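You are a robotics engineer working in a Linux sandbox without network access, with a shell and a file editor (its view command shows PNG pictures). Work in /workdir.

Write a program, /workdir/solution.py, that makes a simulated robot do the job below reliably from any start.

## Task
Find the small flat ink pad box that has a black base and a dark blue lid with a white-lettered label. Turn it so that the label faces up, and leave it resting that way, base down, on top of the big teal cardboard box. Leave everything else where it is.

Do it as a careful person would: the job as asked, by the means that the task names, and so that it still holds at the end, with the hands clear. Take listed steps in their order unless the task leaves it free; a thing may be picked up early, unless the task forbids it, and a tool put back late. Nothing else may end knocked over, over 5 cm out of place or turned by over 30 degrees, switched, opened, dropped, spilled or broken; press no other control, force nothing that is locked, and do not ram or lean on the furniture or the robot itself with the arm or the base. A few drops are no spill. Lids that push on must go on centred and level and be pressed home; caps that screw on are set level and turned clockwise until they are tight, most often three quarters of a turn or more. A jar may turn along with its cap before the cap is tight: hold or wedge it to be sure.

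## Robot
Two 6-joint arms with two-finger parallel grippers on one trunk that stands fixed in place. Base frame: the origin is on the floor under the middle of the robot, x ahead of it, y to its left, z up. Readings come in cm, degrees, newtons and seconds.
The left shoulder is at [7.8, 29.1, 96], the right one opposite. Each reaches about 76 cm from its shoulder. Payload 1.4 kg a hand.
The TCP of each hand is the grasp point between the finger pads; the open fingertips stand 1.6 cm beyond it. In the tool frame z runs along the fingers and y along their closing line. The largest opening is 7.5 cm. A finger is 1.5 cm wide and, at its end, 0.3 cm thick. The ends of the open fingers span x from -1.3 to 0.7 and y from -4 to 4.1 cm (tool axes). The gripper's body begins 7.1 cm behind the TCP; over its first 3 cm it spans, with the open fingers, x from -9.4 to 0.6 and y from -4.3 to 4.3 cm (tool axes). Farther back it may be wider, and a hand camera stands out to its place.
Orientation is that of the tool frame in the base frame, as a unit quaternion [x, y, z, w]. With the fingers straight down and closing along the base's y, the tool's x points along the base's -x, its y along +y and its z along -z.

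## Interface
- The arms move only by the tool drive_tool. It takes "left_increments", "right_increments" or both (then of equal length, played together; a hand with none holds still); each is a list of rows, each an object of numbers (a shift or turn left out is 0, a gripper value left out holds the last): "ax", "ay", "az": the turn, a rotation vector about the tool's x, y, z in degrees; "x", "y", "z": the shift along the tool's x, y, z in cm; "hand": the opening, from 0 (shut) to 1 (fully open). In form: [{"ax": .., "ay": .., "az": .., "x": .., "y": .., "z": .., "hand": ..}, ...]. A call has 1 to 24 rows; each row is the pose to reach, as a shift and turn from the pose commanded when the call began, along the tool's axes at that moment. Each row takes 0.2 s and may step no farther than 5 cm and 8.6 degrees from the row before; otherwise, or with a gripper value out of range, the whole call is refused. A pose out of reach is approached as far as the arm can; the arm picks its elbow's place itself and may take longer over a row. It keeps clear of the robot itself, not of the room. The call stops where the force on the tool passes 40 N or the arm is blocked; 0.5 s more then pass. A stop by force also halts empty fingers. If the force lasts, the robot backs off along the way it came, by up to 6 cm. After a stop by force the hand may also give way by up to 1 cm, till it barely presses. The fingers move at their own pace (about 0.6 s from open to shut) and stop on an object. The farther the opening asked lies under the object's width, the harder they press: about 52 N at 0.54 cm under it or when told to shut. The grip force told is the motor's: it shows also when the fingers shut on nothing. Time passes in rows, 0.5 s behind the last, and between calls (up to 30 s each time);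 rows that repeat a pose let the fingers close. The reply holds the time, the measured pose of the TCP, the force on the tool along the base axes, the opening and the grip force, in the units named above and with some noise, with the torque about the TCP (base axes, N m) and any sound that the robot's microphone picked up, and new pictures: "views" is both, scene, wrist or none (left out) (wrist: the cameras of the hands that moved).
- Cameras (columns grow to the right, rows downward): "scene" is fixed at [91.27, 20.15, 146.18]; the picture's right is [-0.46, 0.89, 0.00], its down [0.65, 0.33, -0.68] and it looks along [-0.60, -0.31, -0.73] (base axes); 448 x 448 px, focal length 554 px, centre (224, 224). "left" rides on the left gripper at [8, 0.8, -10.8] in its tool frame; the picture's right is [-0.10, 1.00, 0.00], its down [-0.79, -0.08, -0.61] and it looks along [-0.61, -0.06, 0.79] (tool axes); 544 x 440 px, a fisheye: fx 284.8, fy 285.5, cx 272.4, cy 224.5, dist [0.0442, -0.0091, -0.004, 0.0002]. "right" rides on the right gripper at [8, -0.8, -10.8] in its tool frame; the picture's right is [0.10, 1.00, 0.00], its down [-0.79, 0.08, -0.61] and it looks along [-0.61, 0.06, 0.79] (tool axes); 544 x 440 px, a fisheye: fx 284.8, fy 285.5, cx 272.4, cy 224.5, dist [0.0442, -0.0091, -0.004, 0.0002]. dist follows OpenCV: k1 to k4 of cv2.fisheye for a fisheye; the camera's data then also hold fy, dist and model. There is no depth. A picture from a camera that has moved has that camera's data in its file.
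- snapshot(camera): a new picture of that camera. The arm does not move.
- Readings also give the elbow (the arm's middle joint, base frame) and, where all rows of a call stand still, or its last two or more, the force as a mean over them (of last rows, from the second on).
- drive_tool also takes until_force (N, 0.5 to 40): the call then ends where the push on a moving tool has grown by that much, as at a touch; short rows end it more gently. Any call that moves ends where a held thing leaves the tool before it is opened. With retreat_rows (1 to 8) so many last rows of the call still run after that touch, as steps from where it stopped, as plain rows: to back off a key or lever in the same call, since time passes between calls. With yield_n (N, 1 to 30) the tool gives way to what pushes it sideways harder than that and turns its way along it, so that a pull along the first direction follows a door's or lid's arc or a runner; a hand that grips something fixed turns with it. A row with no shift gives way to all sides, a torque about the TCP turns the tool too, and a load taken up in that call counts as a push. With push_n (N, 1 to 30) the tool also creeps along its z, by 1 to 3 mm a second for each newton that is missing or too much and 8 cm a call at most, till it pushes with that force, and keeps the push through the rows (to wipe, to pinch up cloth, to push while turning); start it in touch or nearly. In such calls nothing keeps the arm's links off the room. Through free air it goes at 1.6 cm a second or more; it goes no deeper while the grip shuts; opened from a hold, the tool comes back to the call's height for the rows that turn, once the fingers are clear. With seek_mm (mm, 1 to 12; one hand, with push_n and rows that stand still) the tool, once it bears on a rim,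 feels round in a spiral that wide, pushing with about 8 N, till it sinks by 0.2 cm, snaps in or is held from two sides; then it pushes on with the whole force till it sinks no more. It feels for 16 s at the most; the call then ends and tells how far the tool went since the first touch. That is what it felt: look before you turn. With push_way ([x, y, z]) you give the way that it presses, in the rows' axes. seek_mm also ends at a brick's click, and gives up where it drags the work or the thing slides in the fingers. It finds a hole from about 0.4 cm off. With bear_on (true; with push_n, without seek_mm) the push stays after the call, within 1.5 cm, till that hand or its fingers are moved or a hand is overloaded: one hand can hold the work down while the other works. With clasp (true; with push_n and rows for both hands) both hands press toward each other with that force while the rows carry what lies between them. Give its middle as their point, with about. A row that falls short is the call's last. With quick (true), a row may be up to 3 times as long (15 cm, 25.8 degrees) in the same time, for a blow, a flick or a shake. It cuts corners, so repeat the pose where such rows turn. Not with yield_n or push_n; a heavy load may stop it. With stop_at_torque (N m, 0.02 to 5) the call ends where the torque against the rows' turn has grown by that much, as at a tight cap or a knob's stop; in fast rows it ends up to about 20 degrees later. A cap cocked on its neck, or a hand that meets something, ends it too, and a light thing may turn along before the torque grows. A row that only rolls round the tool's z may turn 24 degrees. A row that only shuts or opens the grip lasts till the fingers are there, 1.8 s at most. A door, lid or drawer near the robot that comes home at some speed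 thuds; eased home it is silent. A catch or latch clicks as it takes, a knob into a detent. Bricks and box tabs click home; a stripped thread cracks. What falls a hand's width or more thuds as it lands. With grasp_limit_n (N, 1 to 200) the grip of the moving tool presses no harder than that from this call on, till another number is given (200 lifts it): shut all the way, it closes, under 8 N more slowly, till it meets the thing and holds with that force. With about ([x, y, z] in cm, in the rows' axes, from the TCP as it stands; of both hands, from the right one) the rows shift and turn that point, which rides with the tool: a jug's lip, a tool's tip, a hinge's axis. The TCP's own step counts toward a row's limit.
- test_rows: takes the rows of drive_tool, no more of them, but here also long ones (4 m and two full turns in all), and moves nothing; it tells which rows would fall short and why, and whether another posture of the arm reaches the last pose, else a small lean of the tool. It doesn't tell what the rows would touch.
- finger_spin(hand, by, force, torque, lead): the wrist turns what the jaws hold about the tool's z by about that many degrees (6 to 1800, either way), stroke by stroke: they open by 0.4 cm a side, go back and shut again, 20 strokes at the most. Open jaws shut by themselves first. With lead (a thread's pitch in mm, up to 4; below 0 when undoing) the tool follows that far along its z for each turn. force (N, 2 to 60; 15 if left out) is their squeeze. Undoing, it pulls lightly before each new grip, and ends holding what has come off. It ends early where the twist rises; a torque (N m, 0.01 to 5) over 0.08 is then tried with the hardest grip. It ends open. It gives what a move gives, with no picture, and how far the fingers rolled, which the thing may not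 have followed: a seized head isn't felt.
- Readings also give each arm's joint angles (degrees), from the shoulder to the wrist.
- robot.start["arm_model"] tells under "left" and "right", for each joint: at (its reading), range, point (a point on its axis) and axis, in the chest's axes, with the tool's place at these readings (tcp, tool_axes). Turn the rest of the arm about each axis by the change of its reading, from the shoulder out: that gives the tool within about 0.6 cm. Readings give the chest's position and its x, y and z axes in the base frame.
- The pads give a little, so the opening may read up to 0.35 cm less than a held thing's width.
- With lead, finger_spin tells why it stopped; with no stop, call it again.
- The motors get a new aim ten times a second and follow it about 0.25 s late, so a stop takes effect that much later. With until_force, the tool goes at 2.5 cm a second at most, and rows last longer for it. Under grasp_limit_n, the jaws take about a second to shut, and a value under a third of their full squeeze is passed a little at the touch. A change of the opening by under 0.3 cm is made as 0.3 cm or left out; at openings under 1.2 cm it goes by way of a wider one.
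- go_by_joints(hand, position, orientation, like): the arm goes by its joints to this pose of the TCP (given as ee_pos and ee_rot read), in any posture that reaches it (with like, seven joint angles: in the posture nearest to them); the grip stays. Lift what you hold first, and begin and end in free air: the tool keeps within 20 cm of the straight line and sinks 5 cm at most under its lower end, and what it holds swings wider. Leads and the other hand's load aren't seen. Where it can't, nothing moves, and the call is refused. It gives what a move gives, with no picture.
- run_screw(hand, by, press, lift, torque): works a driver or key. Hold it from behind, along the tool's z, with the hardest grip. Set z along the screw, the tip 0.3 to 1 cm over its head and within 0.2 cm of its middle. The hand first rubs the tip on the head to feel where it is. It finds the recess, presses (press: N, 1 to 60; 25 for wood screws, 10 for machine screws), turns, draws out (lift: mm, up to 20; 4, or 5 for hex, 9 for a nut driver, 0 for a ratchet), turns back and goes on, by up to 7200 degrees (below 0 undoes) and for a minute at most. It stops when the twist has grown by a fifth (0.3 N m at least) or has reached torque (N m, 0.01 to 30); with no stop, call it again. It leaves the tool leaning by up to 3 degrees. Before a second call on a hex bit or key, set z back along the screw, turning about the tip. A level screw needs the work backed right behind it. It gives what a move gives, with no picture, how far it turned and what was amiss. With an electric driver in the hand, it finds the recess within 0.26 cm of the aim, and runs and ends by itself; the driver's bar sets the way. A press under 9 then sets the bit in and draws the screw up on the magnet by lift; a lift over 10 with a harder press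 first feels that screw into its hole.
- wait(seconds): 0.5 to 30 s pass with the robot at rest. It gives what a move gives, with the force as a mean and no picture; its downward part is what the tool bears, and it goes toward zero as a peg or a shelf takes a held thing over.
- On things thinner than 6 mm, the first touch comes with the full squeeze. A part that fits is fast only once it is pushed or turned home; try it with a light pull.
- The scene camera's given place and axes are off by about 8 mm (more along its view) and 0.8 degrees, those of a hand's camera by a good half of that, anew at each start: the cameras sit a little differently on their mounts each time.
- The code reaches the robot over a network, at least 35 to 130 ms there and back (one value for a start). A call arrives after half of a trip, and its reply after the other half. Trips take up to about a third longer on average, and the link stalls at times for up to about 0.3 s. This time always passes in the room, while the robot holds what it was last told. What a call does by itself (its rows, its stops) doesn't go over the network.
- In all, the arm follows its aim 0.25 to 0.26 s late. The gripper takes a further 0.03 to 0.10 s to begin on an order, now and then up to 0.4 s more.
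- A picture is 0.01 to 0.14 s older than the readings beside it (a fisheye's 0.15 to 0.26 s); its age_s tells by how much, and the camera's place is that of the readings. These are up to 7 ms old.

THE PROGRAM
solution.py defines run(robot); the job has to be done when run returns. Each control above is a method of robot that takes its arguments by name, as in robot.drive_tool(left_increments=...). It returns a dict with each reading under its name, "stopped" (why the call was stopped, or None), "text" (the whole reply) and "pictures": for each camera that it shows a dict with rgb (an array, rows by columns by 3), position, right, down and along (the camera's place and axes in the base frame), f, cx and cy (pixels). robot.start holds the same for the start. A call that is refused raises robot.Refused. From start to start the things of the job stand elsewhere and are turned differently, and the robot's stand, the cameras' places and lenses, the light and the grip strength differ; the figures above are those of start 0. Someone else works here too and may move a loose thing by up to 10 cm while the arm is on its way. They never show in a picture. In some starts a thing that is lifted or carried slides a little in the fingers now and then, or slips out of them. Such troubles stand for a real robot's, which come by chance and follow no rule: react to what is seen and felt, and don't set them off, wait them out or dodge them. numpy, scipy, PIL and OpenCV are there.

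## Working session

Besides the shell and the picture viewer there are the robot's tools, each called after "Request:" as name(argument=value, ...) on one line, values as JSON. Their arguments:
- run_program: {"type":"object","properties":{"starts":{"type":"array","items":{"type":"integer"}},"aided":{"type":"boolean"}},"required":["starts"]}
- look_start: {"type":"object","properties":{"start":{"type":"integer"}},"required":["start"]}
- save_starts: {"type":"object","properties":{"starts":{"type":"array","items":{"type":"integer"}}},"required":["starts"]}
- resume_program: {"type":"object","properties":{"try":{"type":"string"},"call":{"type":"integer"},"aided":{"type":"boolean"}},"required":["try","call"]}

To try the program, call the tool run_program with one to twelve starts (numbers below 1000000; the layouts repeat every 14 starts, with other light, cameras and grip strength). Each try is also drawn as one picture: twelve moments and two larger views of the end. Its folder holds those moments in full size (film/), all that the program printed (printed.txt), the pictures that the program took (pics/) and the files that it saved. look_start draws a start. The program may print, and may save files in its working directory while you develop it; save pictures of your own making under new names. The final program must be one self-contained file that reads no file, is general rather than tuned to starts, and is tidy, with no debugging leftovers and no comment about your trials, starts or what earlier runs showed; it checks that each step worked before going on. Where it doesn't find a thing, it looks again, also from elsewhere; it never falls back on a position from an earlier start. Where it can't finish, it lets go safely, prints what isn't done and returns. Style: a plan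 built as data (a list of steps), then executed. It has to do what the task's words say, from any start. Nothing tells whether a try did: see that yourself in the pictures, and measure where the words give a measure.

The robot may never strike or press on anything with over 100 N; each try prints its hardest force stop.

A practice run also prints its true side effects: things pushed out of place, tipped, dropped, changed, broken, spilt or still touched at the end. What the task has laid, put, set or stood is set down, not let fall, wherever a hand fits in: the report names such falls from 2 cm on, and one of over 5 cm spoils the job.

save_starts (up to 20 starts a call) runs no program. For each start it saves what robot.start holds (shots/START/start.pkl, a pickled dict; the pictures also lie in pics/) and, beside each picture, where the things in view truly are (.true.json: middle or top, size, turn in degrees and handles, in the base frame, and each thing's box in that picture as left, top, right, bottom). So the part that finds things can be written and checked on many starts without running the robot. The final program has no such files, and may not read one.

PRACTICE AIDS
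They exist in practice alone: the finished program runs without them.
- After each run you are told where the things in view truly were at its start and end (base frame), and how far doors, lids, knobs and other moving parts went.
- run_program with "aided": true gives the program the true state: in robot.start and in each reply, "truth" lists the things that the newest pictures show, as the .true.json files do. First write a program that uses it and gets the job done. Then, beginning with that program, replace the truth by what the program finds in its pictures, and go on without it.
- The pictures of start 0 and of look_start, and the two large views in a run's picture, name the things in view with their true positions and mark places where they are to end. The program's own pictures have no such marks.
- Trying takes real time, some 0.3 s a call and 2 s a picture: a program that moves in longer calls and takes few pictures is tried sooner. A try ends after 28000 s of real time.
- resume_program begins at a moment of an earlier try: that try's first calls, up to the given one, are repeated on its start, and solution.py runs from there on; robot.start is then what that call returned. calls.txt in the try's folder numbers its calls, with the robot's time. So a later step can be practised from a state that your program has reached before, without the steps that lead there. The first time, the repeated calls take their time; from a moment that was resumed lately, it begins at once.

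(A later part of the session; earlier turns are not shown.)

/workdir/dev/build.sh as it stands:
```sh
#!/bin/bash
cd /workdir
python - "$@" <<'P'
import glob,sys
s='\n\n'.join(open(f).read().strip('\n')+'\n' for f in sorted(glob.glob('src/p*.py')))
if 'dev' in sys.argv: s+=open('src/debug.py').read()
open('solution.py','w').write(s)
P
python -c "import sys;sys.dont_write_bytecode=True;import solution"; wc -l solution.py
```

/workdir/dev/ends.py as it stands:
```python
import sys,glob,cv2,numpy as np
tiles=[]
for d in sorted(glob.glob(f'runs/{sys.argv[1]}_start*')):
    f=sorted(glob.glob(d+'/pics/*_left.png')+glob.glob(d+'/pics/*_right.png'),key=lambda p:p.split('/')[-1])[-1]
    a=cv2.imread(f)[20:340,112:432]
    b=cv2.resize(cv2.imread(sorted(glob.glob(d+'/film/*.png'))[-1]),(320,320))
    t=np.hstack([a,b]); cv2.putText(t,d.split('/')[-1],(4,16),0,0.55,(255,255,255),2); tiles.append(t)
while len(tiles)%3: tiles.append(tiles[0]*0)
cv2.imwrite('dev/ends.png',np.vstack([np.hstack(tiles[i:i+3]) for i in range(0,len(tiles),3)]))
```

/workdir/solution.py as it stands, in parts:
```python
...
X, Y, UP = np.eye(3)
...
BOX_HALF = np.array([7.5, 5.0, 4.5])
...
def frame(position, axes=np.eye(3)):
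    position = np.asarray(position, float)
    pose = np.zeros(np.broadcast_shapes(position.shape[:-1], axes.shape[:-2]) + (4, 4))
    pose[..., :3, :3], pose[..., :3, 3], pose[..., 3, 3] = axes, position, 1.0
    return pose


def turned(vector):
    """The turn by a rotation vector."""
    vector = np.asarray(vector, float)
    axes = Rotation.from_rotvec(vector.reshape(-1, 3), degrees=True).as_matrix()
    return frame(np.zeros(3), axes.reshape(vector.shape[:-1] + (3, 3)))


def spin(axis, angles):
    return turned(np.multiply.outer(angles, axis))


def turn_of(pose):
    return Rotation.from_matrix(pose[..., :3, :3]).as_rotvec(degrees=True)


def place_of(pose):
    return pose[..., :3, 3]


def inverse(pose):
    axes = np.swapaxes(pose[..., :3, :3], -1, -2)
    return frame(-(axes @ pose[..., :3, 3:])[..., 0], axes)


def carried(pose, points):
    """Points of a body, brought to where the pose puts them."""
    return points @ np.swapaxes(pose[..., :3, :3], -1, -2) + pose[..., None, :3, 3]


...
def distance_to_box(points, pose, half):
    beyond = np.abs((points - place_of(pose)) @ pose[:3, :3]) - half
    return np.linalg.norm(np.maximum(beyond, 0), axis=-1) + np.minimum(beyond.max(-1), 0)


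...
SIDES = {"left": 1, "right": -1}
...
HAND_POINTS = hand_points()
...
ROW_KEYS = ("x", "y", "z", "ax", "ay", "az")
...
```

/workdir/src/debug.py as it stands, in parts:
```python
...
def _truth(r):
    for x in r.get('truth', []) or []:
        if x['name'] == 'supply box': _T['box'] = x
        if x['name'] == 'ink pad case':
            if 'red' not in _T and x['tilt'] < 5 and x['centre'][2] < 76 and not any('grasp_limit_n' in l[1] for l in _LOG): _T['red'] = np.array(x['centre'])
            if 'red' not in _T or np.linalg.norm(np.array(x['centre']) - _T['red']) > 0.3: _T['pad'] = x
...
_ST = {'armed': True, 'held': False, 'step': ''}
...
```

View /workdir/dev/a.png

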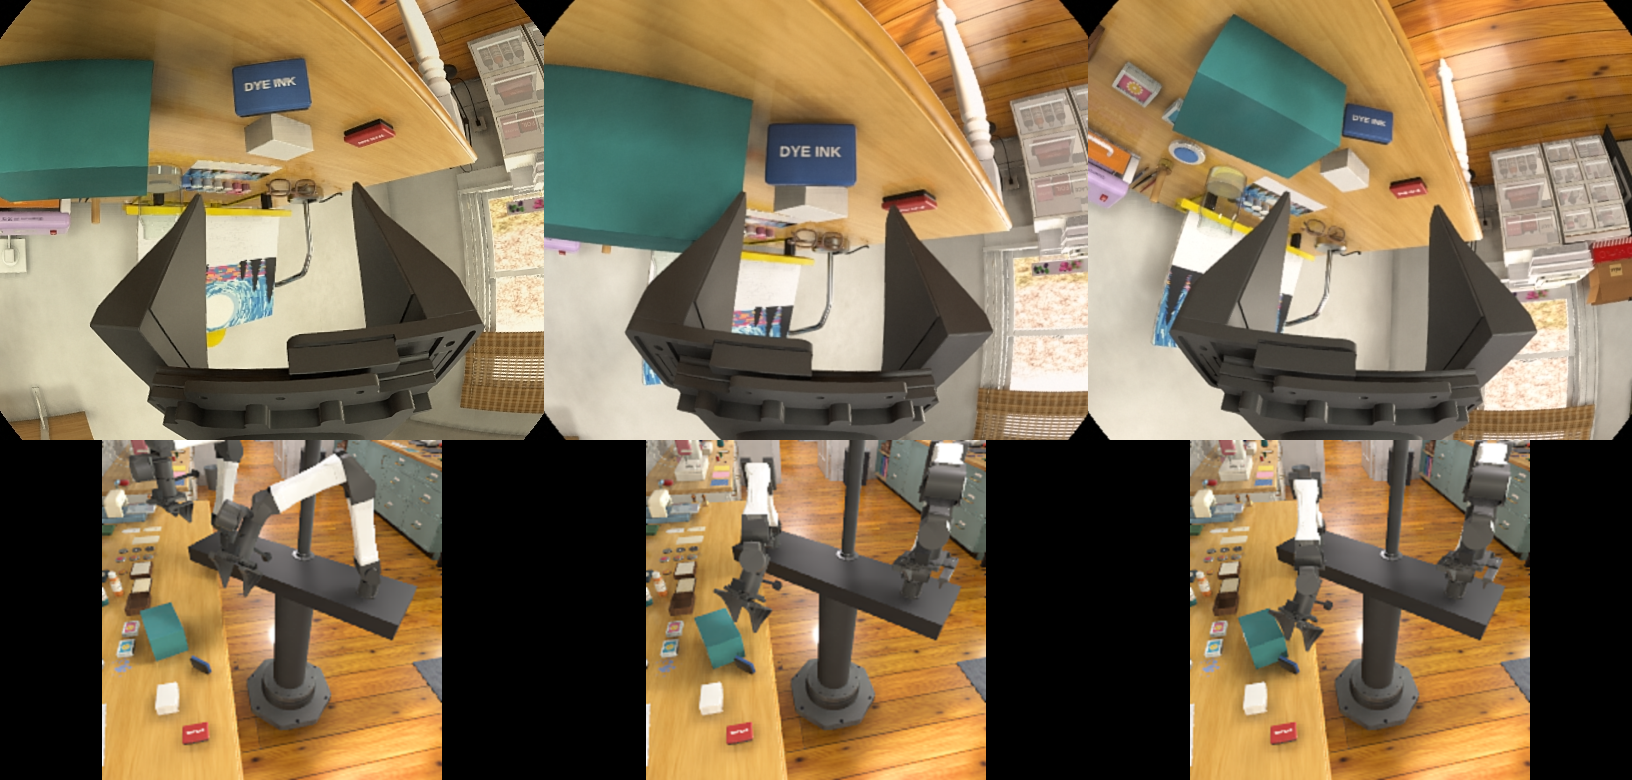

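```bash
cd /workdir; cat src/debug.py | head -120; cat dev/tr.py; cat dev/cmd.py
```

```text
# ================= dev only =================
import pickle, time, traceback, os
np.set_printoptions(precision=2, suppress=True, linewidth=200)
_LOG = []; _EV = []; _T = {}
def _truth(r):
    for x in r.get('truth', []) or []:
        if x['name'] == 'supply box': _T['box'] = x
        if x['name'] == 'ink pad case':
            if 'red' not in _T and x['tilt'] < 5 and x['centre'][2] < 76 and not any('grasp_limit_n' in l[1] for l in _LOG): _T['red'] = np.array(x['centre'])
            if 'red' not in _T or np.linalg.norm(np.array(x['centre']) - _T['red']) > 0.3: _T['pad'] = x
try: _FAULT = int(os.getcwd().split('start')[-1]) // 1400
except Exception: _FAULT = 0
_ST = {'armed': True, 'held': False, 'step': ''}
def _drop(r, h):
    _ST['armed'] = False; print('   INJECT drop')
    r.drive_tool(**{h + '_increments': [{'hand': 1.0}] * 3}); r.wait(seconds=0.5)
    out = dict(r.drive_tool(**{h + '_increments': [{'hand': 0.0}] * 3})); _ST['n'] = _ST.get('n', 0) + 1; _ST['armed'] = _FAULT == 7 and _ST['n'] < 3; out['stopped'] = 'injected slip %d' % _ST['n']
    return out
def _inject(r, n, kw):
    if n == 'snapshot' and _FAULT == 4:
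        out = dict(r.snapshot(**kw)); p = dict(out['pictures']['scene']); p['rgb'] = np.full_like(p['rgb'], 128); out['pictures'] = {'scene': p}; return out
    if n == 'drive_tool' and _ST['armed']:
        h = 'left' if 'left_increments' in kw else 'right'; rows = kw[h + '_increments']
        if _FAULT == 1 and _ST['step'] == 'lift the pad' and 'x' in rows[0]:
            r.drive_tool(**kw); return _drop(r, h)
        if _FAULT in (2, 6, 7) and _ST['step'] == 'carry the pad over its place' and 'x' in rows[0] and len(rows) > 10:
            r.drive_tool(**{h + '_increments': rows[:int(len(rows) * {2: 0.6, 6: 0.85, 7: np.random.default_rng(len(_LOG) + int(os.getcwd().split('start')[-1])).uniform(0.3, 0.95)}[_FAULT])]}); return _drop(r, h)
        if _FAULT == 3 and _ST['step'] == 'lower the pad' and 'x' in rows[0]: return _drop(r, h)
    return getattr(r, n)(**kw)
_ex = execute
def execute(plan):
    for st in plan:
        _ST['step'] = st[0]
        if _FAULT == 5 and _ST['armed'] and st[0] == 'carry the pad over its place':
            _ST['armed'] = False; job = st[1].__self__; site = job.site
            job.hand.slide(raised(backed(job.hand.pose, 3), 1)); T = job.hand.pose; P = T @ inverse(job.grasp)
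            job.hand.slide(frame(place_of(P)) @ spin(T[:3, 1], 28) @ frame(-place_of(P)) @ T if (spin(T[:3, 1], 28) @ P)[2, 2] < P[2, 2] else frame(place_of(P)) @ spin(T[:3, 1], -28) @ frame(-place_of(P)) @ T)
            print('   INJECT label down'); job.hand.open()
            return 'injected'
        if t := _ex([st]): return t
class _Spy:
    def __init__(s, robot): s.r = robot; s.start = robot.start; s.Refused = robot.Refused; _truth(robot.start)
    def __getattr__(s, n):
        def f(**kw):
            r = _inject(s.r, n, kw); _LOG.append((n, kw, r)); _truth(r)
            if r.get('stopped'): print('   STOP', r['stopped'])
            if 'push_n' in kw or 'grasp_limit_n' in kw:
                h = 'left' if 'left_increments' in kw else 'right'
                print('   ', len(_LOG), [k for k in kw if 'incr' not in k], r['clock'], r[h + '_ee_pos'], r[h + '_width'], r[h + '_finger_force'], r[h + '_force'])
            return r
        return f
def _desc(P): return f"{place_of(P).round(1)} tilt {np.degrees(np.arccos(np.clip(P[2,2],-1,1))):.1f} yaw {np.degrees(np.arctan2(P[1,0],P[0,0]))%180:.0f}"
def _tr(k): return f"| true {_T[k]['centre']} {_T[k]['tilt']} {_T[k]['yaw']%180:.0f}" if k in _T else ''
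def _wrap(name, key):
    f = globals()[name]
    def g(view, *a, **k):
        r = f(view, *a, **k); _EV.append((len(_LOG), name, view.pose, a, [tuple(x) for x in (r if isinstance(r, list) else [r] if r else [])]))
        if r is None or (isinstance(r, list) and not r): print('  ', len(_LOG), name, None); return r
        for x in (r[:1] if isinstance(r, list) else [r] if name != 'fit_pad' or len(a) < 2 or a[1] != (6, 4, 3, 2) else []): print('  ', len(_LOG), name, f'{x.score:.2f}', _desc(x.pose), _tr(key))
        return r
    globals()[name] = g
for _n, _k in (('fit_pad', 'pad'), ('fit_box', 'box'), ('pad_sightings', 'pad'), ('box_sighting', 'box')): _wrap(_n, _k)
_mp = measure_pad
def measure_pad(*a):
    r = _mp(*a); print('  ', len(_LOG), 'measured', None if r is None else _desc(r), _tr('pad')); _EV.append((len(_LOG), 'measure_pad', a[0].pose, (), [] if r is None else [(1, r)])); return r
_ri = Route.__init__
def _rinit(s, site, hands, pad):
    t = time.time(); _ri(s, site, hands, pad)
    print('   route', s.hand.name, 'sag', turn_of(frame(np.zeros(3), s.hand.sag)).round(1), 'cost %.1f' % s.cost, 'slant %.0f' % np.degrees(np.arcsin(s.grasp[2, 0])), 'span %.1f' % span_of(s.grasp), 'stops', len(s.stops), 'table %.1f' % site.table, '%.1fs' % (time.time() - t))
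Route.__init__ = _rinit
_rp = Route.place
def _rplace(s, tool, grasp):
    r = _rp(s, tool, grasp); P = r[0] @ inverse(grasp)
    print('   place', r[1], _desc(P), 'on box', place_of(inverse(s.site.box_top) @ P).round(1) if r[1] else '', 'slack %.1f' % s.hand.joints(r[0])[1], 'gap %.1f %.0f' % gap_between(tool, r[0]), 'grasp', place_of(grasp), 'slant %.0f' % np.degrees(np.arcsin(grasp[2, 0])))
    return r
Route.place = _rplace
_sl = Hand.slide
def _slide(s, goal, *a):
    d = place_of(inverse(goal) @ s.pose); _sl(s, goal, *a); print('   slide', -d, 'miss', place_of(inverse(goal) @ s.pose), '%.1f' % gap_between(goal, s.pose)[1], s.lead.round(1))
Hand.slide = _slide
_run = run
def run(robot):
    spy = _Spy(robot)
    try: _run(spy)
    except Exception: traceback.print_exc(); print(traceback.format_exc()[-600:])
    try:
        if type(robot).__name__ != 'Fake': pickle.dump((robot.start, _LOG, _EV), open('log.pkl', 'wb'))
    except Exception as e: print(e)
    print('.' * 2500); print('calls', len(_LOG), 'clock', [r['clock'] for _, _, r in _LOG if 'clock' in r][-1:])
# tr.py run : truth of box/pad/clip per call
exec(open('/workdir/dev/show.py').read().split("if __name__")[0])
for run in sys.argv[1:]:
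    st,LOG,EV=load(run);print(run)
    for k,(n,kw,r) in enumerate(LOG,1):
        T=r.get('truth')
        if not T or not r.get('pictures'): continue
        print(k,[(x['name'][:4],x['centre'],round(x['yaw']),x['tilt']) for x in T if x['name'] in('supply box','clip box') or (x['name']=='ink pad case' and x['centre'][2]>75.9)])
# cmd.py RUN hand from to: commanded vs measured joints
exec(open('/workdir/dev/show.py').read().split("if __name__")[0])
st,LOG,EV=load(sys.argv[1]);h=sys.argv[2]
rd=lambda r:frame(r[h+'_ee_pos'],Rotation.from_quat(r[h+'_ee_rot']).as_matrix())
C=rd(st)
for k,(n,kw,r) in enumerate(LOG,1):
    rows=kw.get(h+'_increments')
    if rows: w=rows[-1];C=C@frame([w.get(a,0) for a in 'xyz'])@turned([w.get(a,0) for a in ('ax','ay','az')])
    if rows and (r['stopped'] or 'push_n' in kw): C=rd(r)
    if int(sys.argv[3])<=k<=int(sys.argv[4]) and h+'_ee_pos' in r:
        j=r[h+'_joint angles'];print(k,len(rows or []),r['clock'],place_of(C).round(1),np.round(r[h+'_ee_pos'],1),joints_at(h,C)[0].round(1),joints_at(h,rd(r))[0].round(1),j[1:5])
```

```bash
cd /workdir; dev/build.sh dev; cat >> solution.py <<'E'

_inj0 = _inject
def _inject(r, n, kw):
    rows = kw.get('right_increments')
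    if n != 'drive_tool' or not rows or len(rows) < 8 or 'x' not in rows[0] or _ST['step'] != 'come near the pad':
        return _inj0(r, n, kw)
    P = [frame([w[a] for a in 'xyz']) @ turned([w[a] for a in ('ax', 'ay', 'az')]) for w in rows]; O = np.eye(4)
    for i in range(0, len(P), 3):
        S = inverse(O) @ np.array(P[i:i + 3]); O = P[i:i + 3][-1]
        out = r.drive_tool(right_increments=[dict(zip(ROW_KEYS, x)) for x in np.hstack([place_of(S), turn_of(S)]).tolist()], views='scene'); _truth(out)
        T = frame(out['right_ee_pos'], Rotation.from_quat(out['right_ee_rot']).as_matrix()); b = _T['box']
        print('   CLEAR', out['right_ee_pos'], b['centre'], '%.1f' % distance_to_box(carried(T, HAND_POINTS), frame(b['centre']) @ spin(UP, b['yaw']), BOX_HALF).min())
    return out
E
```

```text
1328 solution.py
```

Request:
run_program(starts=[250731], aided=true)

```text
start 250731: the program ran to its end; ended at 136 s after 68 calls; force stops 0; side effects: none; picture: runs/020_start250731/film.png
truly, at the start (base frame, cm): ink pad case middle [65.4, 2.5, 77.2], turned 45.0 degrees; supply box middle [52.5, -18.2, 79.5], turned 62.0 degrees; kraft gift box middle [46.0, -40.3, 76.5], turned -135.0 degrees; filled resin mould middle [55.9, -31.8, 75.8], turned -135.0 degrees; wooden plaque middle [37.5, -49.5, 75.6], turned -135.0 degrees; filled resin mould middle [62.2, -25.5, 75.8], turned -135.0 degrees; separated paint bottle middle [45.6, -52.7, 80.0], turned -135.0 degrees; separated paint bottle middle [52.3, -52.3, 80.0], turned -135.0 degrees; gift box lid middle [30.1, -59.0, 76.0], turned -135.0 degrees
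truly, at the end (base frame, cm): ink pad case middle [53.1, -18.2, 84.8], turned -11.0 degrees; supply box middle [52.3, -18.2, 79.5], turned 62.0 degrees; wooden plaque middle [37.5, -49.5, 75.6], turned -135.0 degrees; gift box lid middle [30.1, -59.0, 76.0], turned -135.0 degrees; kraft gift box middle [46.0, -40.3, 76.5], turned -135.0 degrees; separated paint bottle middle [45.6, -52.7, 80.0], turned -135.0 degrees; badge front middle [20.5, -67.2, 75.4], turned -135.0 degrees; separated paint bottle middle [52.3, -52.3, 80.0], turned -135.0 degrees; wooden rosette middle [35.4, -65.1, 75.4], turned -135.0 degrees; filled resin mould middle [55.9, -31.8, 75.8], turned -135.0 degrees
truly, parts that move: paint shaker power switch turns from -7 (shut) to 7 (open) degrees: -7 at the start, -7 to -7 on the way, -7 at the end; resin lamp start button slides from 0 (shut) to 2 (open) mm: -0 at the start, -0 to -0 on the way, -0 at the end; resin lamp power switch turns from -7 (shut) to 7 (open) degrees: -7 at the start, -7 to -7 on the way, -7 at the end; resin lamp tray slides from 0 (shut) to 115 (open) mm: 0 at the start, 0 to 0 on the way, 0 at the end
...................................................................................................................................................................................................................................................................................................................................................................................................................................................................................................................................................................................................................................................................................................................................................................................................................................................................................................................................................................................................................................................................................................................................................................................................................................................................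.........................................................................................................................................................................................................................................................................................................................................................................................................................................................................................................................................................................................................................................................................................................................................................................................................................................................................................................................................................................................................................................................................................................................................................................................................................................................................................................
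calls 58 clock [135.7]
```

```bash
cd /workdir; dev/build.sh; cmp solution.py dev/solution_018.py && echo same; grep -E "CLEAR|Could|Done" runs/020_start250731/printed.txt
```

```text
1238 solution.py
same
   CLEAR [22.65, -35.88, 102.83] [52.5, -18.2, 79.5] 28.1
   CLEAR [26.61, -35.21, 101.67] [52.5, -18.2, 79.5] 25.1
   CLEAR [32.77, -32.97, 100.07] [52.5, -18.2, 79.5] 19.2
   CLEAR [39.34, -28.27, 97.9] [52.5, -18.2, 79.5] 12.9
   CLEAR [44.87, -21.53, 95.51] [52.5, -18.2, 79.5] 9.5
   CLEAR [48.09, -13.76, 93.09] [52.5, -18.2, 79.5] 7.4
   CLEAR [49.62, -7.0, 90.96] [52.5, -18.2, 79.5] 5.5
   CLEAR [49.88, -1.83, 89.52] [52.5, -18.2, 79.5] 5.3
   CLEAR [49.8, -0.15, 88.96] [52.5, -18.2, 79.5] 6.2
   CLEAR [49.72, -0.14, 86.97] [52.5, -18.2, 79.5] 5.4
   CLEAR [49.7, -0.07, 83.28] [52.5, -18.2, 79.5] 4.9
   CLEAR [49.73, -0.04, 82.92] [52.5, -18.2, 79.5] 4.9
Done: the ink pad lies label up on the teal box.
```

```bash
cd /workdir; dev/build.sh; cat >> solution.py <<'E'

def run(robot):
    s = robot.start
    r = robot.snapshot(camera='scene')
    b = [x for x in r['truth'] if x['name'] == 'supply box'][0]
    for h in SIDES:
        T = frame(s[h + '_ee_pos'], Rotation.from_quat(s[h + '_ee_rot']).as_matrix()); P = carried(T, HAND_POINTS)
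        print(h, s['clock'], s[h + '_ee_pos'], 'lowest %.1f' % P[:, 2].min(), 'box', b['centre'], b['yaw'], 'clear %.1f' % distance_to_box(P, frame(b['centre']) @ spin(UP, b['yaw']), BOX_HALF).min())
E
```

```text
1238 solution.py
```

Request:
resume_program(try="019_start250731", call=31, aided=true)

```text
start 250731: the program ran to its end; ended at 69 s after 1 calls; force stops 0; side effects: none; picture: runs/021_start250731/film.png
truly, at the start (base frame, cm): ink pad case middle [65.4, 2.5, 77.2], turned 45.0 degrees; supply box middle [52.5, -18.2, 79.5], turned 62.0 degrees; kraft gift box middle [46.0, -40.3, 76.5], turned -135.0 degrees; filled resin mould middle [55.9, -31.8, 75.8], turned -135.0 degrees; wooden plaque middle [37.5, -49.5, 75.6], turned -135.0 degrees; filled resin mould middle [62.2, -25.5, 75.8], turned -135.0 degrees; separated paint bottle middle [45.6, -52.7, 80.0], turned -135.0 degrees; separated paint bottle middle [52.3, -52.3, 80.0], turned -135.0 degrees; gift box lid middle [30.1, -59.0, 76.0], turned -135.0 degrees
truly, at the end (base frame, cm): ink pad case middle [55.1, -0.4, 77.2], turned 93.0 degrees; supply box middle [52.5, -18.2, 79.5], turned 62.0 degrees; wooden plaque middle [37.5, -49.5, 75.6], turned -135.0 degrees; gift box lid middle [30.1, -59.0, 76.0], turned -135.0 degrees; kraft gift box middle [46.0, -40.3, 76.5], turned -135.0 degrees; separated paint bottle middle [45.6, -52.7, 80.0], turned -135.0 degrees; badge front middle [20.5, -67.2, 75.4], turned -135.0 degrees; separated paint bottle middle [52.3, -52.3, 80.0], turned -135.0 degrees; wooden rosette middle [35.4, -65.1, 75.4], turned -135.0 degrees; filled resin mould middle [55.9, -31.8, 75.8], turned -135.0 degrees; badge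 front middle [24.7, -71.4, 75.4], turned -135.0 degrees
left 69.1 [22.6, 35.91, 102.9] lowest 101.1 box [52.5, -18.2, 79.5] 62.0 clear 49.2
right 69.1 [22.16, -35.91, 102.96] lowest 101.3 box [52.5, -18.2, 79.5] 62.0 clear 28.4
```

Request:
resume_program(try="019_start250731", call=32, aided=true)

```text
start 250731: the program ran to its end; ended at 75 s after 1 calls; force stops 0; side effects: none; picture: runs/022_start250731/film.png
truly, at the start (base frame, cm): ink pad case middle [65.4, 2.5, 77.2], turned 45.0 degrees; supply box middle [52.5, -18.2, 79.5], turned 62.0 degrees; kraft gift box middle [46.0, -40.3, 76.5], turned -135.0 degrees; filled resin mould middle [55.9, -31.8, 75.8], turned -135.0 degrees; wooden plaque middle [37.5, -49.5, 75.6], turned -135.0 degrees; filled resin mould middle [62.2, -25.5, 75.8], turned -135.0 degrees; separated paint bottle middle [45.6, -52.7, 80.0], turned -135.0 degrees; separated paint bottle middle [52.3, -52.3, 80.0], turned -135.0 degrees; gift box lid middle [30.1, -59.0, 76.0], turned -135.0 degrees
truly, at the end (base frame, cm): ink pad case middle [55.1, -0.4, 77.2], turned 93.0 degrees; supply box middle [52.5, -12.9, 79.5], turned 64.0 degrees; clip box middle [67.9, 0.0, 76.7], turned 45.0 degrees; ink pad case middle [70.6, 12.6, 75.8], turned -45.0 degrees; filled resin mould middle [62.2, -25.5, 75.8], turned -135.0 degrees; filled resin mould middle [55.9, -31.8, 75.8], turned -135.0 degrees; water jar middle [78.8, -20.9, 81.0], turned -45.0 degrees; paint dish middle [72.5, -27.9, 75.5], turned -45.0 degrees; picture card middle [86.6, -9.5, 75.0], turned -125.0 degrees; kraft gift box middle [46.0, -40.3, 76.5], turned -135.0 degrees; paint pot middle [86.2, -18.9, 75.8], turned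 -45.0 degrees; paint pot middle [88.3, -17.2, 75.8], turned -45.0 degrees; paint dauber middle [77.8, -33.9, 79.2], turned -45.0 degrees
left 74.5 [22.58, 35.91, 102.89] lowest 101.1 box [52.5, -12.9, 79.5] 64.0 clear 45.1
right 74.5 [50.14, -1.9, 89.61] lowest 87.9 box [52.5, -12.9, 79.5] 64.0 clear 3.9
```

```bash
cd /workdir; dev/build.sh; cmp solution.py dev/solution_018.py && echo same
```

```text
1238 solution.py
same
```

```bash
cd /workdir; cmp solution.py dev/solution_018.py && echo same; python -c "
import random
random.seed(5)
for b in range(6):
    print([random.randrange(800,70000)*14+((b*12+i)%14) for i in range(12)])"
```

```text
same
[479934, 669103, 64416, 865623, 468206, 106349, 299018, 218939, 693442, 871943, 463662, 709895]
[198322, 468733, 35252, 408899, 760160, 524051, 345314, 725821, 304072, 143199, 265840, 827479]
[243694, 253873, 14460, 20957, 395542, 406603, 315548, 316697, 542070, 586745, 376158, 386967]
[344562, 372479, 714416, 559479, 50790, 673987, 772548, 315729, 278560, 495295, 130722, 620149]
[564192, 17409, 631240, 132351, 579974, 663275, 572836, 893381, 590674, 350253, 894238, 878307]
[334380, 115799, 481298, 53165, 667486, 753083, 44362, 779755, 683156, 701833, 27846, 842129]
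```

Request:
run_program(starts=[479934,669103,64416,865623,468206,106349,299018,218939,693442,871943,463662,709895])

```text
start 479934: the program ran to its end; ended at 75 s after 32 calls; force stops 0; side effects: none; picture: runs/023_start479934/film.png
truly, at the start (base frame, cm): ink pad case middle [43.4, 12.3, 77.2], turned 135.0 degrees; supply box middle [65.8, -12.1, 79.5], turned 45.0 degrees; ink pad case middle [34.0, 16.9, 75.8], turned 45.0 degrees; clip box middle [46.0, 14.8, 76.7], turned 135.0 degrees; picture card middle [55.5, 33.6, 75.0], turned -35.0 degrees; reading glasses middle [44.2, 46.3, 77.1], turned -25.0 degrees; water jar middle [66.8, 25.8, 81.0], turned 45.0 degrees; paint pot middle [61.4, 37.2, 75.7], turned 45.0 degrees; paint pot middle [59.7, 39.2, 75.7], turned 45.0 degrees; paint pot middle [63.2, 35.2, 75.8], turned 45.0 degrees; paint pot middle [57.9, 41.2, 75.7], turned 45.0 degrees; paint pot middle [64.8, 33.1, 75.8], turned 45.0 degrees; paint pot middle [56.2, 43.2, 75.7], turned 45.0 degrees
truly, at the end (base frame, cm): ink pad case middle [64.5, -13.7, 84.8], turned -16.0 degrees; supply box middle [65.6, -12.0, 79.5], turned 44.0 degrees; reading glasses middle [44.2, 46.3, 77.1], turned -25.0 degrees; ink pad case middle [34.0, 16.9, 75.8], turned 45.0 degrees; gooseneck lamp power switch middle [38.4, 56.1, 78.7], turned to -7.0 degrees (shut -7.0, open 7.0); gooseneck lamp middle [49.2, 60.5, 88.8], turned -45.0 degrees; clip box middle [46.0, 14.8, 76.7], turned 135.0 degrees; paint pot middle [54.5, 45.2, 75.7], turned 45.0 degrees; picture card middle [55.5, 33.6, 75.0], turned -35.0 degrees; paint pot middle [56.2, 43.2, 75.7], turned 45.0 degrees
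truly, parts that move: gooseneck lamp power switch turns from -7 (shut) to 7 (open) degrees: -7 at the start, -7 to -7 on the way, -7 at the end
find the box and the pad
choose a hand and a grasp
come near the pad
line up with the pad
come close to the pad
put the fingers round the pad
grip the pad
lift the pad
carry the pad over its place
lower the pad
set the pad down
let go and withdraw
find the box and the pad
draw the hands clear
Done: the ink pad lies label up on the teal box.

start 669103: the program ran to its end; ended at 127 s after 60 calls; force stops 0; side effects: none; picture: runs/023_start669103/film.png
truly, at the start (base frame, cm): ink pad case middle [64.4, 13.0, 77.2], turned 90.0 degrees; supply box middle [58.9, -11.8, 79.5], turned -31.0 degrees; ink pad case middle [61.0, 28.0, 75.8], turned 0.0 degrees
truly, at the end (base frame, cm): ink pad case middle [58.5, -11.0, 84.8], turned -7.0 degrees; supply box middle [58.7, -11.8, 79.5], turned -31.0 degrees
truly, parts that move: gooseneck lamp power switch turns from -7 (shut) to 7 (open) degrees: -7 at the start, -7 to -7 on the way, -7 at the end
find the box and the pad
choose a hand and a grasp
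come near the pad
line up with the pad
come close to the pad
put the fingers round the pad
grip the pad
lift the pad
carry the pad over its place
lower the pad
set the pad down
let go and withdraw
find the box and the pad
choose a hand and a grasp
come near the pad
line up with the pad
come close to the pad
put the fingers round the pad
grip the pad
lift the pad
carry the pad over its place
lower the pad
set the pad down
let go and withdraw
find the box and the pad
draw the hands clear
Done: the ink pad lies label up on the teal box.

start 64416: the program ran to its end; ended at 74 s after 33 calls; force stops 0; side effects: none; picture: runs/023_start64416/film.png
truly, at the start (base frame, cm): ink pad case middle [65.4, 9.6, 77.2], turned 45.0 degrees; supply box middle [47.4, -7.7, 79.5], turned -107.0 degrees; kraft gift box middle [46.0, -33.2, 76.5], turned -135.0 degrees; filled resin mould middle [55.9, -24.7, 75.8], turned -135.0 degrees; wooden plaque middle [37.5, -42.4, 75.6], turned -135.0 degrees; filled resin mould middle [62.2, -18.4, 75.8], turned -135.0 degrees; separated paint bottle middle [45.6, -45.6, 80.0], turned -135.0 degrees; separated paint bottle middle [52.3, -45.2, 80.0], turned -135.0 degrees; ink pad case middle [67.8, 16.9, 75.8], turned -45.0 degrees; clip box middle [67.9, 7.1, 76.7], turned 45.0 degrees; gift box lid middle [30.1, -52.0, 76.0], turned -135.0 degrees
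truly, at the end (base frame, cm): ink pad case middle [47.9, -8.1, 84.8], turned -71.0 degrees; supply box middle [47.5, -7.6, 79.5], turned -107.0 degrees; gift box lid middle [30.1, -52.0, 76.0], turned -135.0 degrees; wooden plaque middle [37.5, -42.4, 75.6], turned -135.0 degrees; separated paint bottle middle [45.6, -45.6, 80.0], turned -135.0 degrees; badge front middle [20.5, -60.1, 75.4], turned -135.0 degrees; kraft gift box middle [46.0, -33.2, 76.5], turned -135.0 degrees; wooden rosette middle [35.4, -58.0, 75.4], turned -135.0 degrees; badge front middle [24.8, -64.3, 75.4], turned -135.0 degrees; separated paint bottle middle [52.3, -45.2, 80.0], turned -135.0 degrees; badge back middle [14.9, -65.8, 75.3], turned -135.0 degrees; badge front middle [29.0, -68.6, 75.4], turned -135.0 degrees; badge back middle [19.1, -70.0, 75.3], turned -135.0 degrees; glue gun trigger middle [48.0, -67.8, 84.2], slid to -0.0 (shut 0.0, open 1.4)
truly, parts that move: glue gun trigger slides from 0 (shut) to 14 (open) mm: -0 at the start, -0 to -0 on the way, -0 at the end
find the box and the pad
choose a hand and a grasp
come near the pad
line up with the pad
come close to the pad
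put the fingers round the pad
grip the pad
lift the pad
carry the pad over its place
lower the pad
set the pad down
let go and withdraw
find the box and the pad
draw the hands clear
Done: the ink pad lies label up on the teal box.

start 865623: the program ran to its end; ended at 76 s after 37 calls; force stops 0; side effects: none; picture: runs/023_start865623/film.png
truly, at the start (base frame, cm): ink pad case middle [61.8, -1.0, 77.2], turned 45.0 degrees; supply box middle [51.2, -7.6, 79.5], turned 158.0 degrees; filled resin mould middle [52.3, -35.4, 75.8], turned -135.0 degrees; kraft gift box middle [42.4, -43.8, 76.5], turned -135.0 degrees; filled resin mould middle [58.7, -29.0, 75.8], turned -135.0 degrees; clip box middle [64.3, -3.5, 76.7], turned 45.0 degrees
truly, at the end (base frame, cm): ink pad case middle [49.4, -7.4, 84.8], turned 169.0 degrees; supply box middle [51.1, -7.7, 79.5], turned 157.0 degrees; wooden plaque middle [33.9, -53.0, 75.6], turned -135.0 degrees; kraft gift box middle [42.4, -43.8, 76.5], turned -135.0 degrees; separated paint bottle middle [42.1, -56.2, 80.0], turned -135.0 degrees; gift box lid middle [26.5, -62.6, 76.0], turned -135.0 degrees; separated paint bottle middle [48.8, -55.9, 80.0], turned -135.0 degrees; filled resin mould middle [52.3, -35.4, 75.8], turned -135.0 degrees; wooden rosette middle [31.8, -68.6, 75.4], turned -135.0 degrees; badge front middle [17.0, -70.7, 75.4], turned -135.0 degrees
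find the box and the pad
choose a hand and a grasp
come near the pad
line up with the pad
come close to the pad
put the fingers round the pad
grip the pad
lift the pad
carry the pad over its place
lower the pad
set the pad down
let go and withdraw
find the box and the pad
draw the hands clear
Done: the ink pad lies label up on the teal box.

start 468206: the program ran to its end; ended at 78 s after 34 calls; force stops 0; side effects: none; picture: runs/023_start468206/film.png
truly, at the start (base frame, cm): ink pad case middle [65.4, 9.6, 77.2], turned 45.0 degrees; supply box middle [57.6, -3.9, 79.5], turned 53.0 degrees; kraft gift box middle [46.0, -33.2, 76.5], turned -135.0 degrees; filled resin mould middle [55.9, -24.7, 75.8], turned -135.0 degrees; filled resin mould middle [62.2, -18.4, 75.8], turned -135.0 degrees; clip box middle [67.9, 7.1, 76.7], turned 45.0 degrees; wooden plaque middle [37.5, -42.4, 75.6], turned -135.0 degrees; separated paint bottle middle [45.6, -45.6, 80.0], turned -135.0 degrees; ink pad case middle [74.6, 30.1, 75.8], turned -45.0 degrees
truly, at the end (base frame, cm): ink pad case middle [58.8, -3.2, 84.8], turned -174.0 degrees; supply box middle [57.5, -3.9, 79.5], turned 54.0 degrees; gift box lid middle [30.1, -52.0, 76.0], turned -135.0 degrees; wooden plaque middle [37.5, -42.4, 75.6], turned -135.0 degrees; separated paint bottle middle [45.6, -45.6, 80.0], turned -135.0 degrees; kraft gift box middle [46.0, -33.2, 76.5], turned -135.0 degrees; badge front middle [20.5, -60.1, 75.4], turned -135.0 degrees; wooden rosette middle [35.4, -58.0, 75.4], turned -135.0 degrees; badge front middle [24.7, -64.3, 75.4], turned -135.0 degrees; separated paint bottle middle [52.3, -45.3, 80.0], turned -135.0 degrees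; badge back middle [14.8, -65.8, 75.3], turned -135.0 degrees; badge front middle [29.0, -68.6, 75.4], turned -135.0 degrees; badge back middle [19.1, -70.0, 75.3], turned -135.0 degrees
truly, parts that move: glue gun trigger slides from 0 (shut) to 14 (open) mm: -0 at the start, -0 to -0 on the way, -0 at the end; resin lamp power switch turns from -7 (shut) to 7 (open) degrees: -7 at the start, -7 to -7 on the way, -7 at the end
find the box and the pad
choose a hand and a grasp
come near the pad
line up with the pad
come close to the pad
put the fingers round the pad
grip the pad
lift the pad
carry the pad over its place
lower the pad
set the pad down
let go and withdraw
find the box and the pad
draw the hands clear
Done: the ink pad lies label up on the teal box.

start 106349: the program ran to its end; ended at 135 s after 58 calls; force stops 0; side effects: none; picture: runs/023_start106349/film.png
truly, at the start (base frame, cm): ink pad case middle [65.4, 2.5, 77.2], turned 45.0 degrees; supply box middle [52.5, -18.2, 79.5], turned 62.0 degrees; kraft gift box middle [46.0, -40.3, 76.5], turned -135.0 degrees; filled resin mould middle [62.2, -25.5, 75.8], turned -135.0 degrees; wooden plaque middle [37.5, -49.5, 75.6], turned -135.0 degrees; separated paint bottle middle [45.6, -52.7, 80.0], turned -135.0 degrees
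truly, at the end (base frame, cm): ink pad case middle [52.7, -18.2, 84.8], turned 158.0 degrees; supply box middle [52.5, -18.2, 79.5], turned 62.0 degrees; wooden plaque middle [37.5, -49.5, 75.6], turned -135.0 degrees; gift box lid middle [30.1, -59.0, 76.0], turned -135.0 degrees; kraft gift box middle [46.0, -40.3, 76.5], turned -135.0 degrees; separated paint bottle middle [45.6, -52.7, 80.0], turned -135.0 degrees; badge front middle [20.5, -67.2, 75.4], turned -135.0 degrees; separated paint bottle middle [52.3, -52.3, 80.0], turned -135.0 degrees; wooden rosette middle [35.4, -65.1, 75.4], turned -135.0 degrees; filled resin mould middle [55.9, -31.8, 75.8], turned -135.0 degrees
truly, parts that move: resin lamp power switch turns from -7 (shut) to 7 (open) degrees: -7 at the start, -7 to -7 on the way, -7 at the end; resin lamp start button slides from 0 (shut) to 2 (open) mm: -0 at the start, -0 to -0 on the way, -0 at the end
find the box and the pad
choose a hand and a grasp
come near the pad
line up with the pad
come close to the pad
put the fingers round the pad
grip the pad
lift the pad
carry the pad over its place
lower the pad
set the pad down
let go and withdraw
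find the box and the pad
choose a hand and a grasp
come near the pad
line up with the pad
come close to the pad
put the fingers round the pad
grip the pad
lift the pad
carry the pad over its place
lower the pad
set the pad down
let go and withdraw
find the box and the pad
draw the hands clear
Done: the ink pad lies label up on the teal box.

start 299018: the program ran to its end; ended at 73 s after 34 calls; force stops 0; side effects: none; picture: runs/023_start299018/film.png
truly, at the start (base frame, cm): ink pad case middle [65.4, 9.6, 77.2], turned 45.0 degrees; supply box middle [44.3, -1.3, 79.5], turned 110.0 degrees; kraft gift box middle [46.0, -33.2, 76.5], turned -135.0 degrees; filled resin mould middle [55.9, -24.7, 75.8], turned -135.0 degrees; filled resin mould middle [62.2, -18.4, 75.8], turned -135.0 degrees; ink pad case middle [68.0, 17.1, 75.8], turned -45.0 degrees; wooden plaque middle [37.5, -42.4, 75.6], turned -135.0 degrees; clip box middle [67.9, 7.1, 76.7], turned 45.0 degrees; separated paint bottle middle [45.6, -45.6, 80.0], turned -135.0 degrees
truly, at the end (base frame, cm): ink pad case middle [44.7, -1.6, 84.8], turned -58.0 degrees; supply box middle [44.3, -1.3, 79.5], turned 110.0 degrees; gift box lid middle [30.1, -52.0, 76.0], turned -135.0 degrees; wooden plaque middle [37.5, -42.4, 75.6], turned -135.0 degrees; separated paint bottle middle [45.6, -45.6, 80.0], turned -135.0 degrees; badge front middle [20.5, -60.1, 75.4], turned -135.0 degrees; kraft gift box middle [46.0, -33.2, 76.5], turned -135.0 degrees; wooden rosette middle [35.4, -58.0, 75.4], turned -135.0 degrees; badge front middle [24.7, -64.3, 75.4], turned -135.0 degrees; separated paint bottle middle [52.3, -45.3, 80.0], turned -135.0 degrees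; badge back middle [14.8, -65.8, 75.3], turned -135.0 degrees; badge front middle [29.0, -68.6, 75.4], turned -135.0 degrees; badge back middle [19.1, -70.0, 75.3], turned -135.0 degrees; glue gun trigger middle [48.0, -67.8, 84.2], slid to -0.0 (shut 0.0, open 1.4)
truly, parts that move: glue gun trigger slides from 0 (shut) to 14 (open) mm: -0 at the start, -0 to -0 on the way, -0 at the end
find the box and the pad
choose a hand and a grasp
come near the pad
line up with the pad
come close to the pad
put the fingers round the pad
grip the pad
lift the pad
carry the pad over its place
lower the pad
set the pad down
let go and withdraw
find the box and the pad
draw the hands clear
Done: the ink pad lies label up on the teal box.

start 218939: the program ran to its end; ended at 77 s after 33 calls; force stops 0; side effects: none; picture: runs/023_start218939/film.png
truly, at the start (base frame, cm): ink pad case middle [58.3, 9.6, 77.2], turned 45.0 degrees; supply box middle [44.7, -6.9, 79.5], turned -4.0 degrees; filled resin mould middle [48.8, -24.7, 75.8], turned -135.0 degrees; kraft gift box middle [38.9, -33.2, 76.5], turned -135.0 degrees; filled resin mould middle [55.2, -18.4, 75.8], turned -135.0 degrees; wooden plaque middle [30.4, -42.4, 75.6], turned -135.0 degrees; separated paint bottle middle [38.6, -45.6, 80.0], turned -135.0 degrees; clip box middle [60.8, 7.1, 76.7], turned 45.0 degrees; separated paint bottle middle [45.3, -45.2, 80.0], turned -135.0 degrees; paint dish middle [65.4, -20.8, 75.5], turned -45.0 degrees; water jar middle [71.8, -13.8, 81.0], turned -45.0 degrees
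truly, at the end (base frame, cm): ink pad case middle [44.7, -7.3, 84.8], turned 165.0 degrees; supply box middle [44.4, -7.1, 79.5], turned -3.0 degrees; wooden plaque middle [30.4, -42.4, 75.6], turned -135.0 degrees; separated paint bottle middle [38.6, -45.6, 80.0], turned -135.0 degrees; gift box lid middle [23.0, -52.0, 76.0], turned -135.0 degrees; kraft gift box middle [38.9, -33.2, 76.5], turned -135.0 degrees; separated paint bottle middle [45.3, -45.2, 80.0], turned -135.0 degrees; wooden rosette middle [28.3, -58.0, 75.4], turned -135.0 degrees; badge front middle [13.5, -60.1, 75.4], turned -135.0 degrees; filled resin mould middle [48.8, -24.7, 75.8], turned -135.0 degrees; badge front middle [17.7, -64.3, 75.4], turned -135.0 degrees; glue gun trigger middle [41.0, -67.8, 84.2], slid to -0.0 (shut 0.0, open 1.4); glue gun base power switch middle [38.1, -64.9, 76.6], turned to -7.0 degrees (shut -7.0, open 7.0); badge front middle [21.9, -68.6, 75.4], turned -135.0 degrees; badge back middle [7.8, -65.8, 75.3], turned -135.0 degrees; glue gun middle [42.2, -69.0, 83.6], turned -135.0 degrees
truly, parts that move: paint shaker power switch turns from -7 (shut) to 7 (open) degrees: -7 at the start, -7 to -7 on the way, -7 at the end; glue gun base power switch turns from -7 (shut) to 7 (open) degrees: -7 at the start, -7 to -7 on the way, -7 at the end; glue gun trigger slides from 0 (shut) to 14 (open) mm: -0 at the start, -0 to -0 on the way, -0 at the end
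find the box and the pad
choose a hand and a grasp
come near the pad
line up with the pad
come close to the pad
put the fingers round the pad
grip the pad
lift the pad
carry the pad over its place
lower the pad
set the pad down
let go and withdraw
find the box and the pad
draw the hands clear
Done: the ink pad lies label up on the teal box.

start 693442: the program ran to its end; ended at 75 s after 33 calls; force stops 0; side effects: none; picture: runs/023_start693442/film.png
truly, at the start (base frame, cm): ink pad case middle [58.3, 2.5, 77.2], turned 45.0 degrees; supply box middle [46.5, -8.7, 79.5], turned 156.0 degrees; clip box middle [60.8, 0.0, 76.7], turned 45.0 degrees; filled resin mould middle [48.8, -31.8, 75.8], turned -135.0 degrees; kraft gift box middle [38.9, -40.3, 76.5], turned -135.0 degrees; filled resin mould middle [55.2, -25.4, 75.8], turned -135.0 degrees
truly, at the end (base frame, cm): ink pad case middle [46.7, -9.2, 84.8], turned 168.0 degrees; supply box middle [46.4, -8.7, 79.5], turned 156.0 degrees; wooden plaque middle [30.4, -49.5, 75.6], turned -135.0 degrees; kraft gift box middle [38.9, -40.3, 76.5], turned -135.0 degrees; separated paint bottle middle [38.6, -52.7, 80.0], turned -135.0 degrees; gift box lid middle [23.0, -59.0, 76.0], turned -135.0 degrees; separated paint bottle middle [45.3, -52.3, 80.0], turned -135.0 degrees; filled resin mould middle [48.8, -31.8, 75.8], turned -135.0 degrees; wooden rosette middle [28.3, -65.0, 75.4], turned -135.0 degrees; badge front middle [13.5, -67.2, 75.4], turned -135.0 degrees; filled resin mould middle [55.2, -25.4, 75.8], turned -135.0 degrees; badge front middle [17.7, -71.4, 75.4], turned -135.0 degrees
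find the box and the pad
choose a hand and a grasp
come near the pad
line up with the pad
come close to the pad
put the fingers round the pad
grip the pad
lift the pad
carry the pad over its place
lower the pad
set the pad down
let go and withdraw
find the box and the pad
draw the hands clear
Done: the ink pad lies label up on the teal box.

start 871943: the program ran to its end; ended at 113 s after 52 calls; force stops 0; side effects: none; picture: runs/023_start871943/film.png
truly, at the start (base frame, cm): ink pad case middle [58.3, 9.6, 77.2], turned 45.0 degrees; supply box middle [46.5, -5.9, 79.5], turned 6.0 degrees; kraft gift box middle [38.9, -33.2, 76.5], turned -135.0 degrees; filled resin mould middle [48.8, -24.7, 75.8], turned -135.0 degrees; filled resin mould middle [55.2, -18.4, 75.8], turned -135.0 degrees; wooden plaque middle [30.4, -42.4, 75.6], turned -135.0 degrees; separated paint bottle middle [38.6, -45.6, 80.0], turned -135.0 degrees; separated paint bottle middle [45.3, -45.2, 80.0], turned -135.0 degrees; paint dish middle [65.4, -20.8, 75.5], turned -45.0 degrees; clip box middle [60.8, 7.1, 76.7], turned 45.0 degrees; gift box lid middle [23.0, -52.0, 76.0], turned -135.0 degrees
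truly, at the end (base frame, cm): ink pad case middle [45.3, -5.8, 84.8], turned -66.0 degrees; supply box middle [46.5, -5.8, 79.5], turned 6.0 degrees; wooden plaque middle [30.4, -42.4, 75.6], turned -135.0 degrees; separated paint bottle middle [38.6, -45.6, 80.0], turned -135.0 degrees; gift box lid middle [23.0, -52.0, 76.0], turned -135.0 degrees; kraft gift box middle [38.9, -33.2, 76.5], turned -135.0 degrees; separated paint bottle middle [45.3, -45.2, 80.0], turned -135.0 degrees; wooden rosette middle [28.3, -58.0, 75.4], turned -135.0 degrees; badge front middle [13.5, -60.1, 75.4], turned -135.0 degrees; badge front middle [17.7, -64.3, 75.4], turned -135.0 degrees; filled resin mould middle [48.8, -24.7, 75.8], turned -135.0 degrees; glue gun trigger middle [41.0, -67.8, 84.2], slid to -0.0 (shut 0.0, open 1.4); paint shaker power switch middle [50.0, -57.7, 79.9], turned to -7.0 degrees (shut -7.0, open 7.0); glue gun base power switch middle [38.1, -64.9, 76.6], turned to -7.0 degrees (shut -7.0, open 7.0); badge front middle [21.9, -68.6, 75.4], turned -135.0 degrees; badge back middle [7.8, -65.8, 75.3], turned -135.0 degrees
truly, parts that move: glue gun trigger slides from 0 (shut) to 14 (open) mm: -0 at the start, -0 to -0 on the way, -0 at the end; paint shaker power switch turns from -7 (shut) to 7 (open) degrees: -7 at the start, -7 to -7 on the way, -7 at the end; glue gun base power switch turns from -7 (shut) to 7 (open) degrees: -7 at the start, -7 to -7 on the way, -7 at the end
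find the box and the pad
choose a hand and a grasp
come near the pad
line up with the pad
come close to the pad
put the fingers round the pad
grip the pad
lift the pad
Could not lift the pad: the left arm stopped: stopped in row 5 (left hand): the held thing left the tool; the commanded pose is now the measured one.
put back what the hand holds
let go and withdraw
find the box and the pad
choose a hand and a grasp
come near the pad
line up with the pad
come close to the pad
put the fingers round the pad
grip the pad
lift the pad
carry the pad over its place
lower the pad
set the pad down
let go and withdraw
find the box and the pad
draw the hands clear
Done: the ink pad lies label up on the teal box.

start 463662: the program ran to its end; ended at 81 s after 39 calls; force stops 0; side effects: none; picture: runs/023_start463662/film.png
truly, at the start (base frame, cm): ink pad case middle [61.8, 6.1, 77.2], turned 45.0 degrees; supply box middle [50.5, -1.8, 79.5], turned -86.0 degrees; clip box middle [64.3, 3.6, 76.7], turned 45.0 degrees; kraft gift box middle [42.4, -36.8, 76.5], turned -135.0 degrees; filled resin mould middle [52.3, -28.3, 75.8], turned -135.0 degrees; ink pad case middle [70.3, 27.3, 75.8], turned -45.0 degrees; filled resin mould middle [58.7, -21.9, 75.8], turned -135.0 degrees; wooden plaque middle [34.0, -45.9, 75.6], turned -135.0 degrees
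truly, at the end (base frame, cm): ink pad case middle [50.9, -2.7, 84.8], turned -57.0 degrees; supply box middle [50.8, -3.3, 79.5], turned -92.0 degrees; wooden plaque middle [34.0, -45.9, 75.6], turned -135.0 degrees; gift box lid middle [26.5, -55.5, 76.0], turned -135.0 degrees; separated paint bottle middle [42.1, -49.1, 80.0], turned -135.0 degrees; kraft gift box middle [42.4, -36.8, 76.5], turned -135.0 degrees; separated paint bottle middle [48.8, -48.8, 80.0], turned -135.0 degrees; wooden rosette middle [31.8, -61.5, 75.4], turned -135.0 degrees; badge front middle [17.0, -63.6, 75.4], turned -135.0 degrees; filled resin mould middle [52.3, -28.3, 75.8], turned -135.0 degrees; badge front middle [21.2, -67.9, 75.4], turned -135.0 degrees; badge back middle [11.3, -69.3, 75.3], turned -135.0 degrees
find the box and the pad
choose a hand and a grasp
come near the pad
line up with the pad
come close to the pad
put the fingers round the pad
grip the pad
lift the pad
carry the pad over its place
lower the pad
set the pad down
let go and withdraw
find the box and the pad
draw the hands clear
Done: the ink pad lies label up on the teal box.

start 709895: the program ran to its end; ended at 75 s after 33 calls; force stops 0; side effects: none; picture: runs/023_start709895/film.png
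truly, at the start (base frame, cm): ink pad case middle [65.4, 9.6, 77.2], turned 45.0 degrees; supply box middle [46.8, -6.1, 79.5], turned -6.0 degrees; kraft gift box middle [46.0, -33.2, 76.5], turned -135.0 degrees; filled resin mould middle [55.9, -24.7, 75.8], turned -135.0 degrees; filled resin mould middle [62.2, -18.4, 75.8], turned -135.0 degrees; wooden plaque middle [37.5, -42.4, 75.6], turned -135.0 degrees; clip box middle [67.9, 7.1, 76.7], turned 45.0 degrees; ink pad case middle [71.9, 21.0, 75.8], turned -45.0 degrees; separated paint bottle middle [45.6, -45.6, 80.0], turned -135.0 degrees; separated paint bottle middle [52.3, -45.3, 80.0], turned -135.0 degrees
truly, at the end (base frame, cm): ink pad case middle [47.0, -6.2, 84.8], turned 163.0 degrees; supply box middle [46.5, -6.0, 79.5], turned -6.0 degrees; gift box lid middle [30.1, -52.0, 76.0], turned -135.0 degrees; wooden plaque middle [37.5, -42.4, 75.6], turned -135.0 degrees; separated paint bottle middle [45.6, -45.6, 80.0], turned -135.0 degrees; badge front middle [20.5, -60.1, 75.4], turned -135.0 degrees; kraft gift box middle [46.0, -33.2, 76.5], turned -135.0 degrees; wooden rosette middle [35.4, -58.0, 75.4], turned -135.0 degrees; badge front middle [24.7, -64.3, 75.4], turned -135.0 degrees; separated paint bottle middle [52.3, -45.3, 80.0], turned -135.0 degrees; badge back middle [14.8, -65.8, 75.3], turned -135.0 degrees; badge front middle [29.0, -68.6, 75.4], turned -135.0 degrees; badge back middle [19.1, -70.0, 75.3], turned -135.0 degrees
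find the box and the pad
choose a hand and a grasp
come near the pad
line up with the pad
come close to the pad
put the fingers round the pad
grip the pad
lift the pad
carry the pad over its place
lower the pad
set the pad down
let go and withdraw
find the box and the pad
draw the hands clear
Done: the ink pad lies label up on the teal box.
```

```bash
cd /workdir; python dev/ends.py 023; python - <<'E'
import cv2,numpy as np,glob
a=cv2.imread('dev/ends.png'); a=cv2.resize(a,None,fx=0.75,fy=0.75,interpolation=cv2.INTER_AREA)
fs=sorted(glob.glob('runs/023_start871943/pics/*_left.png'))[4:12]; print([f[-12:] for f in fs])
t=[cv2.resize(cv2.imread(f),(360,291),interpolation=cv2.INTER_AREA) for f in fs]
cv2.imwrite('dev/a.png',np.vstack([a,np.hstack(t[:4]),np.hstack(t[4:])]))
E
```

```text
['012_left.png', '014_left.png', '017_left.png', '029_left.png', '031_left.png', '035_left.png', '037_left.png', '039_left.png']
```

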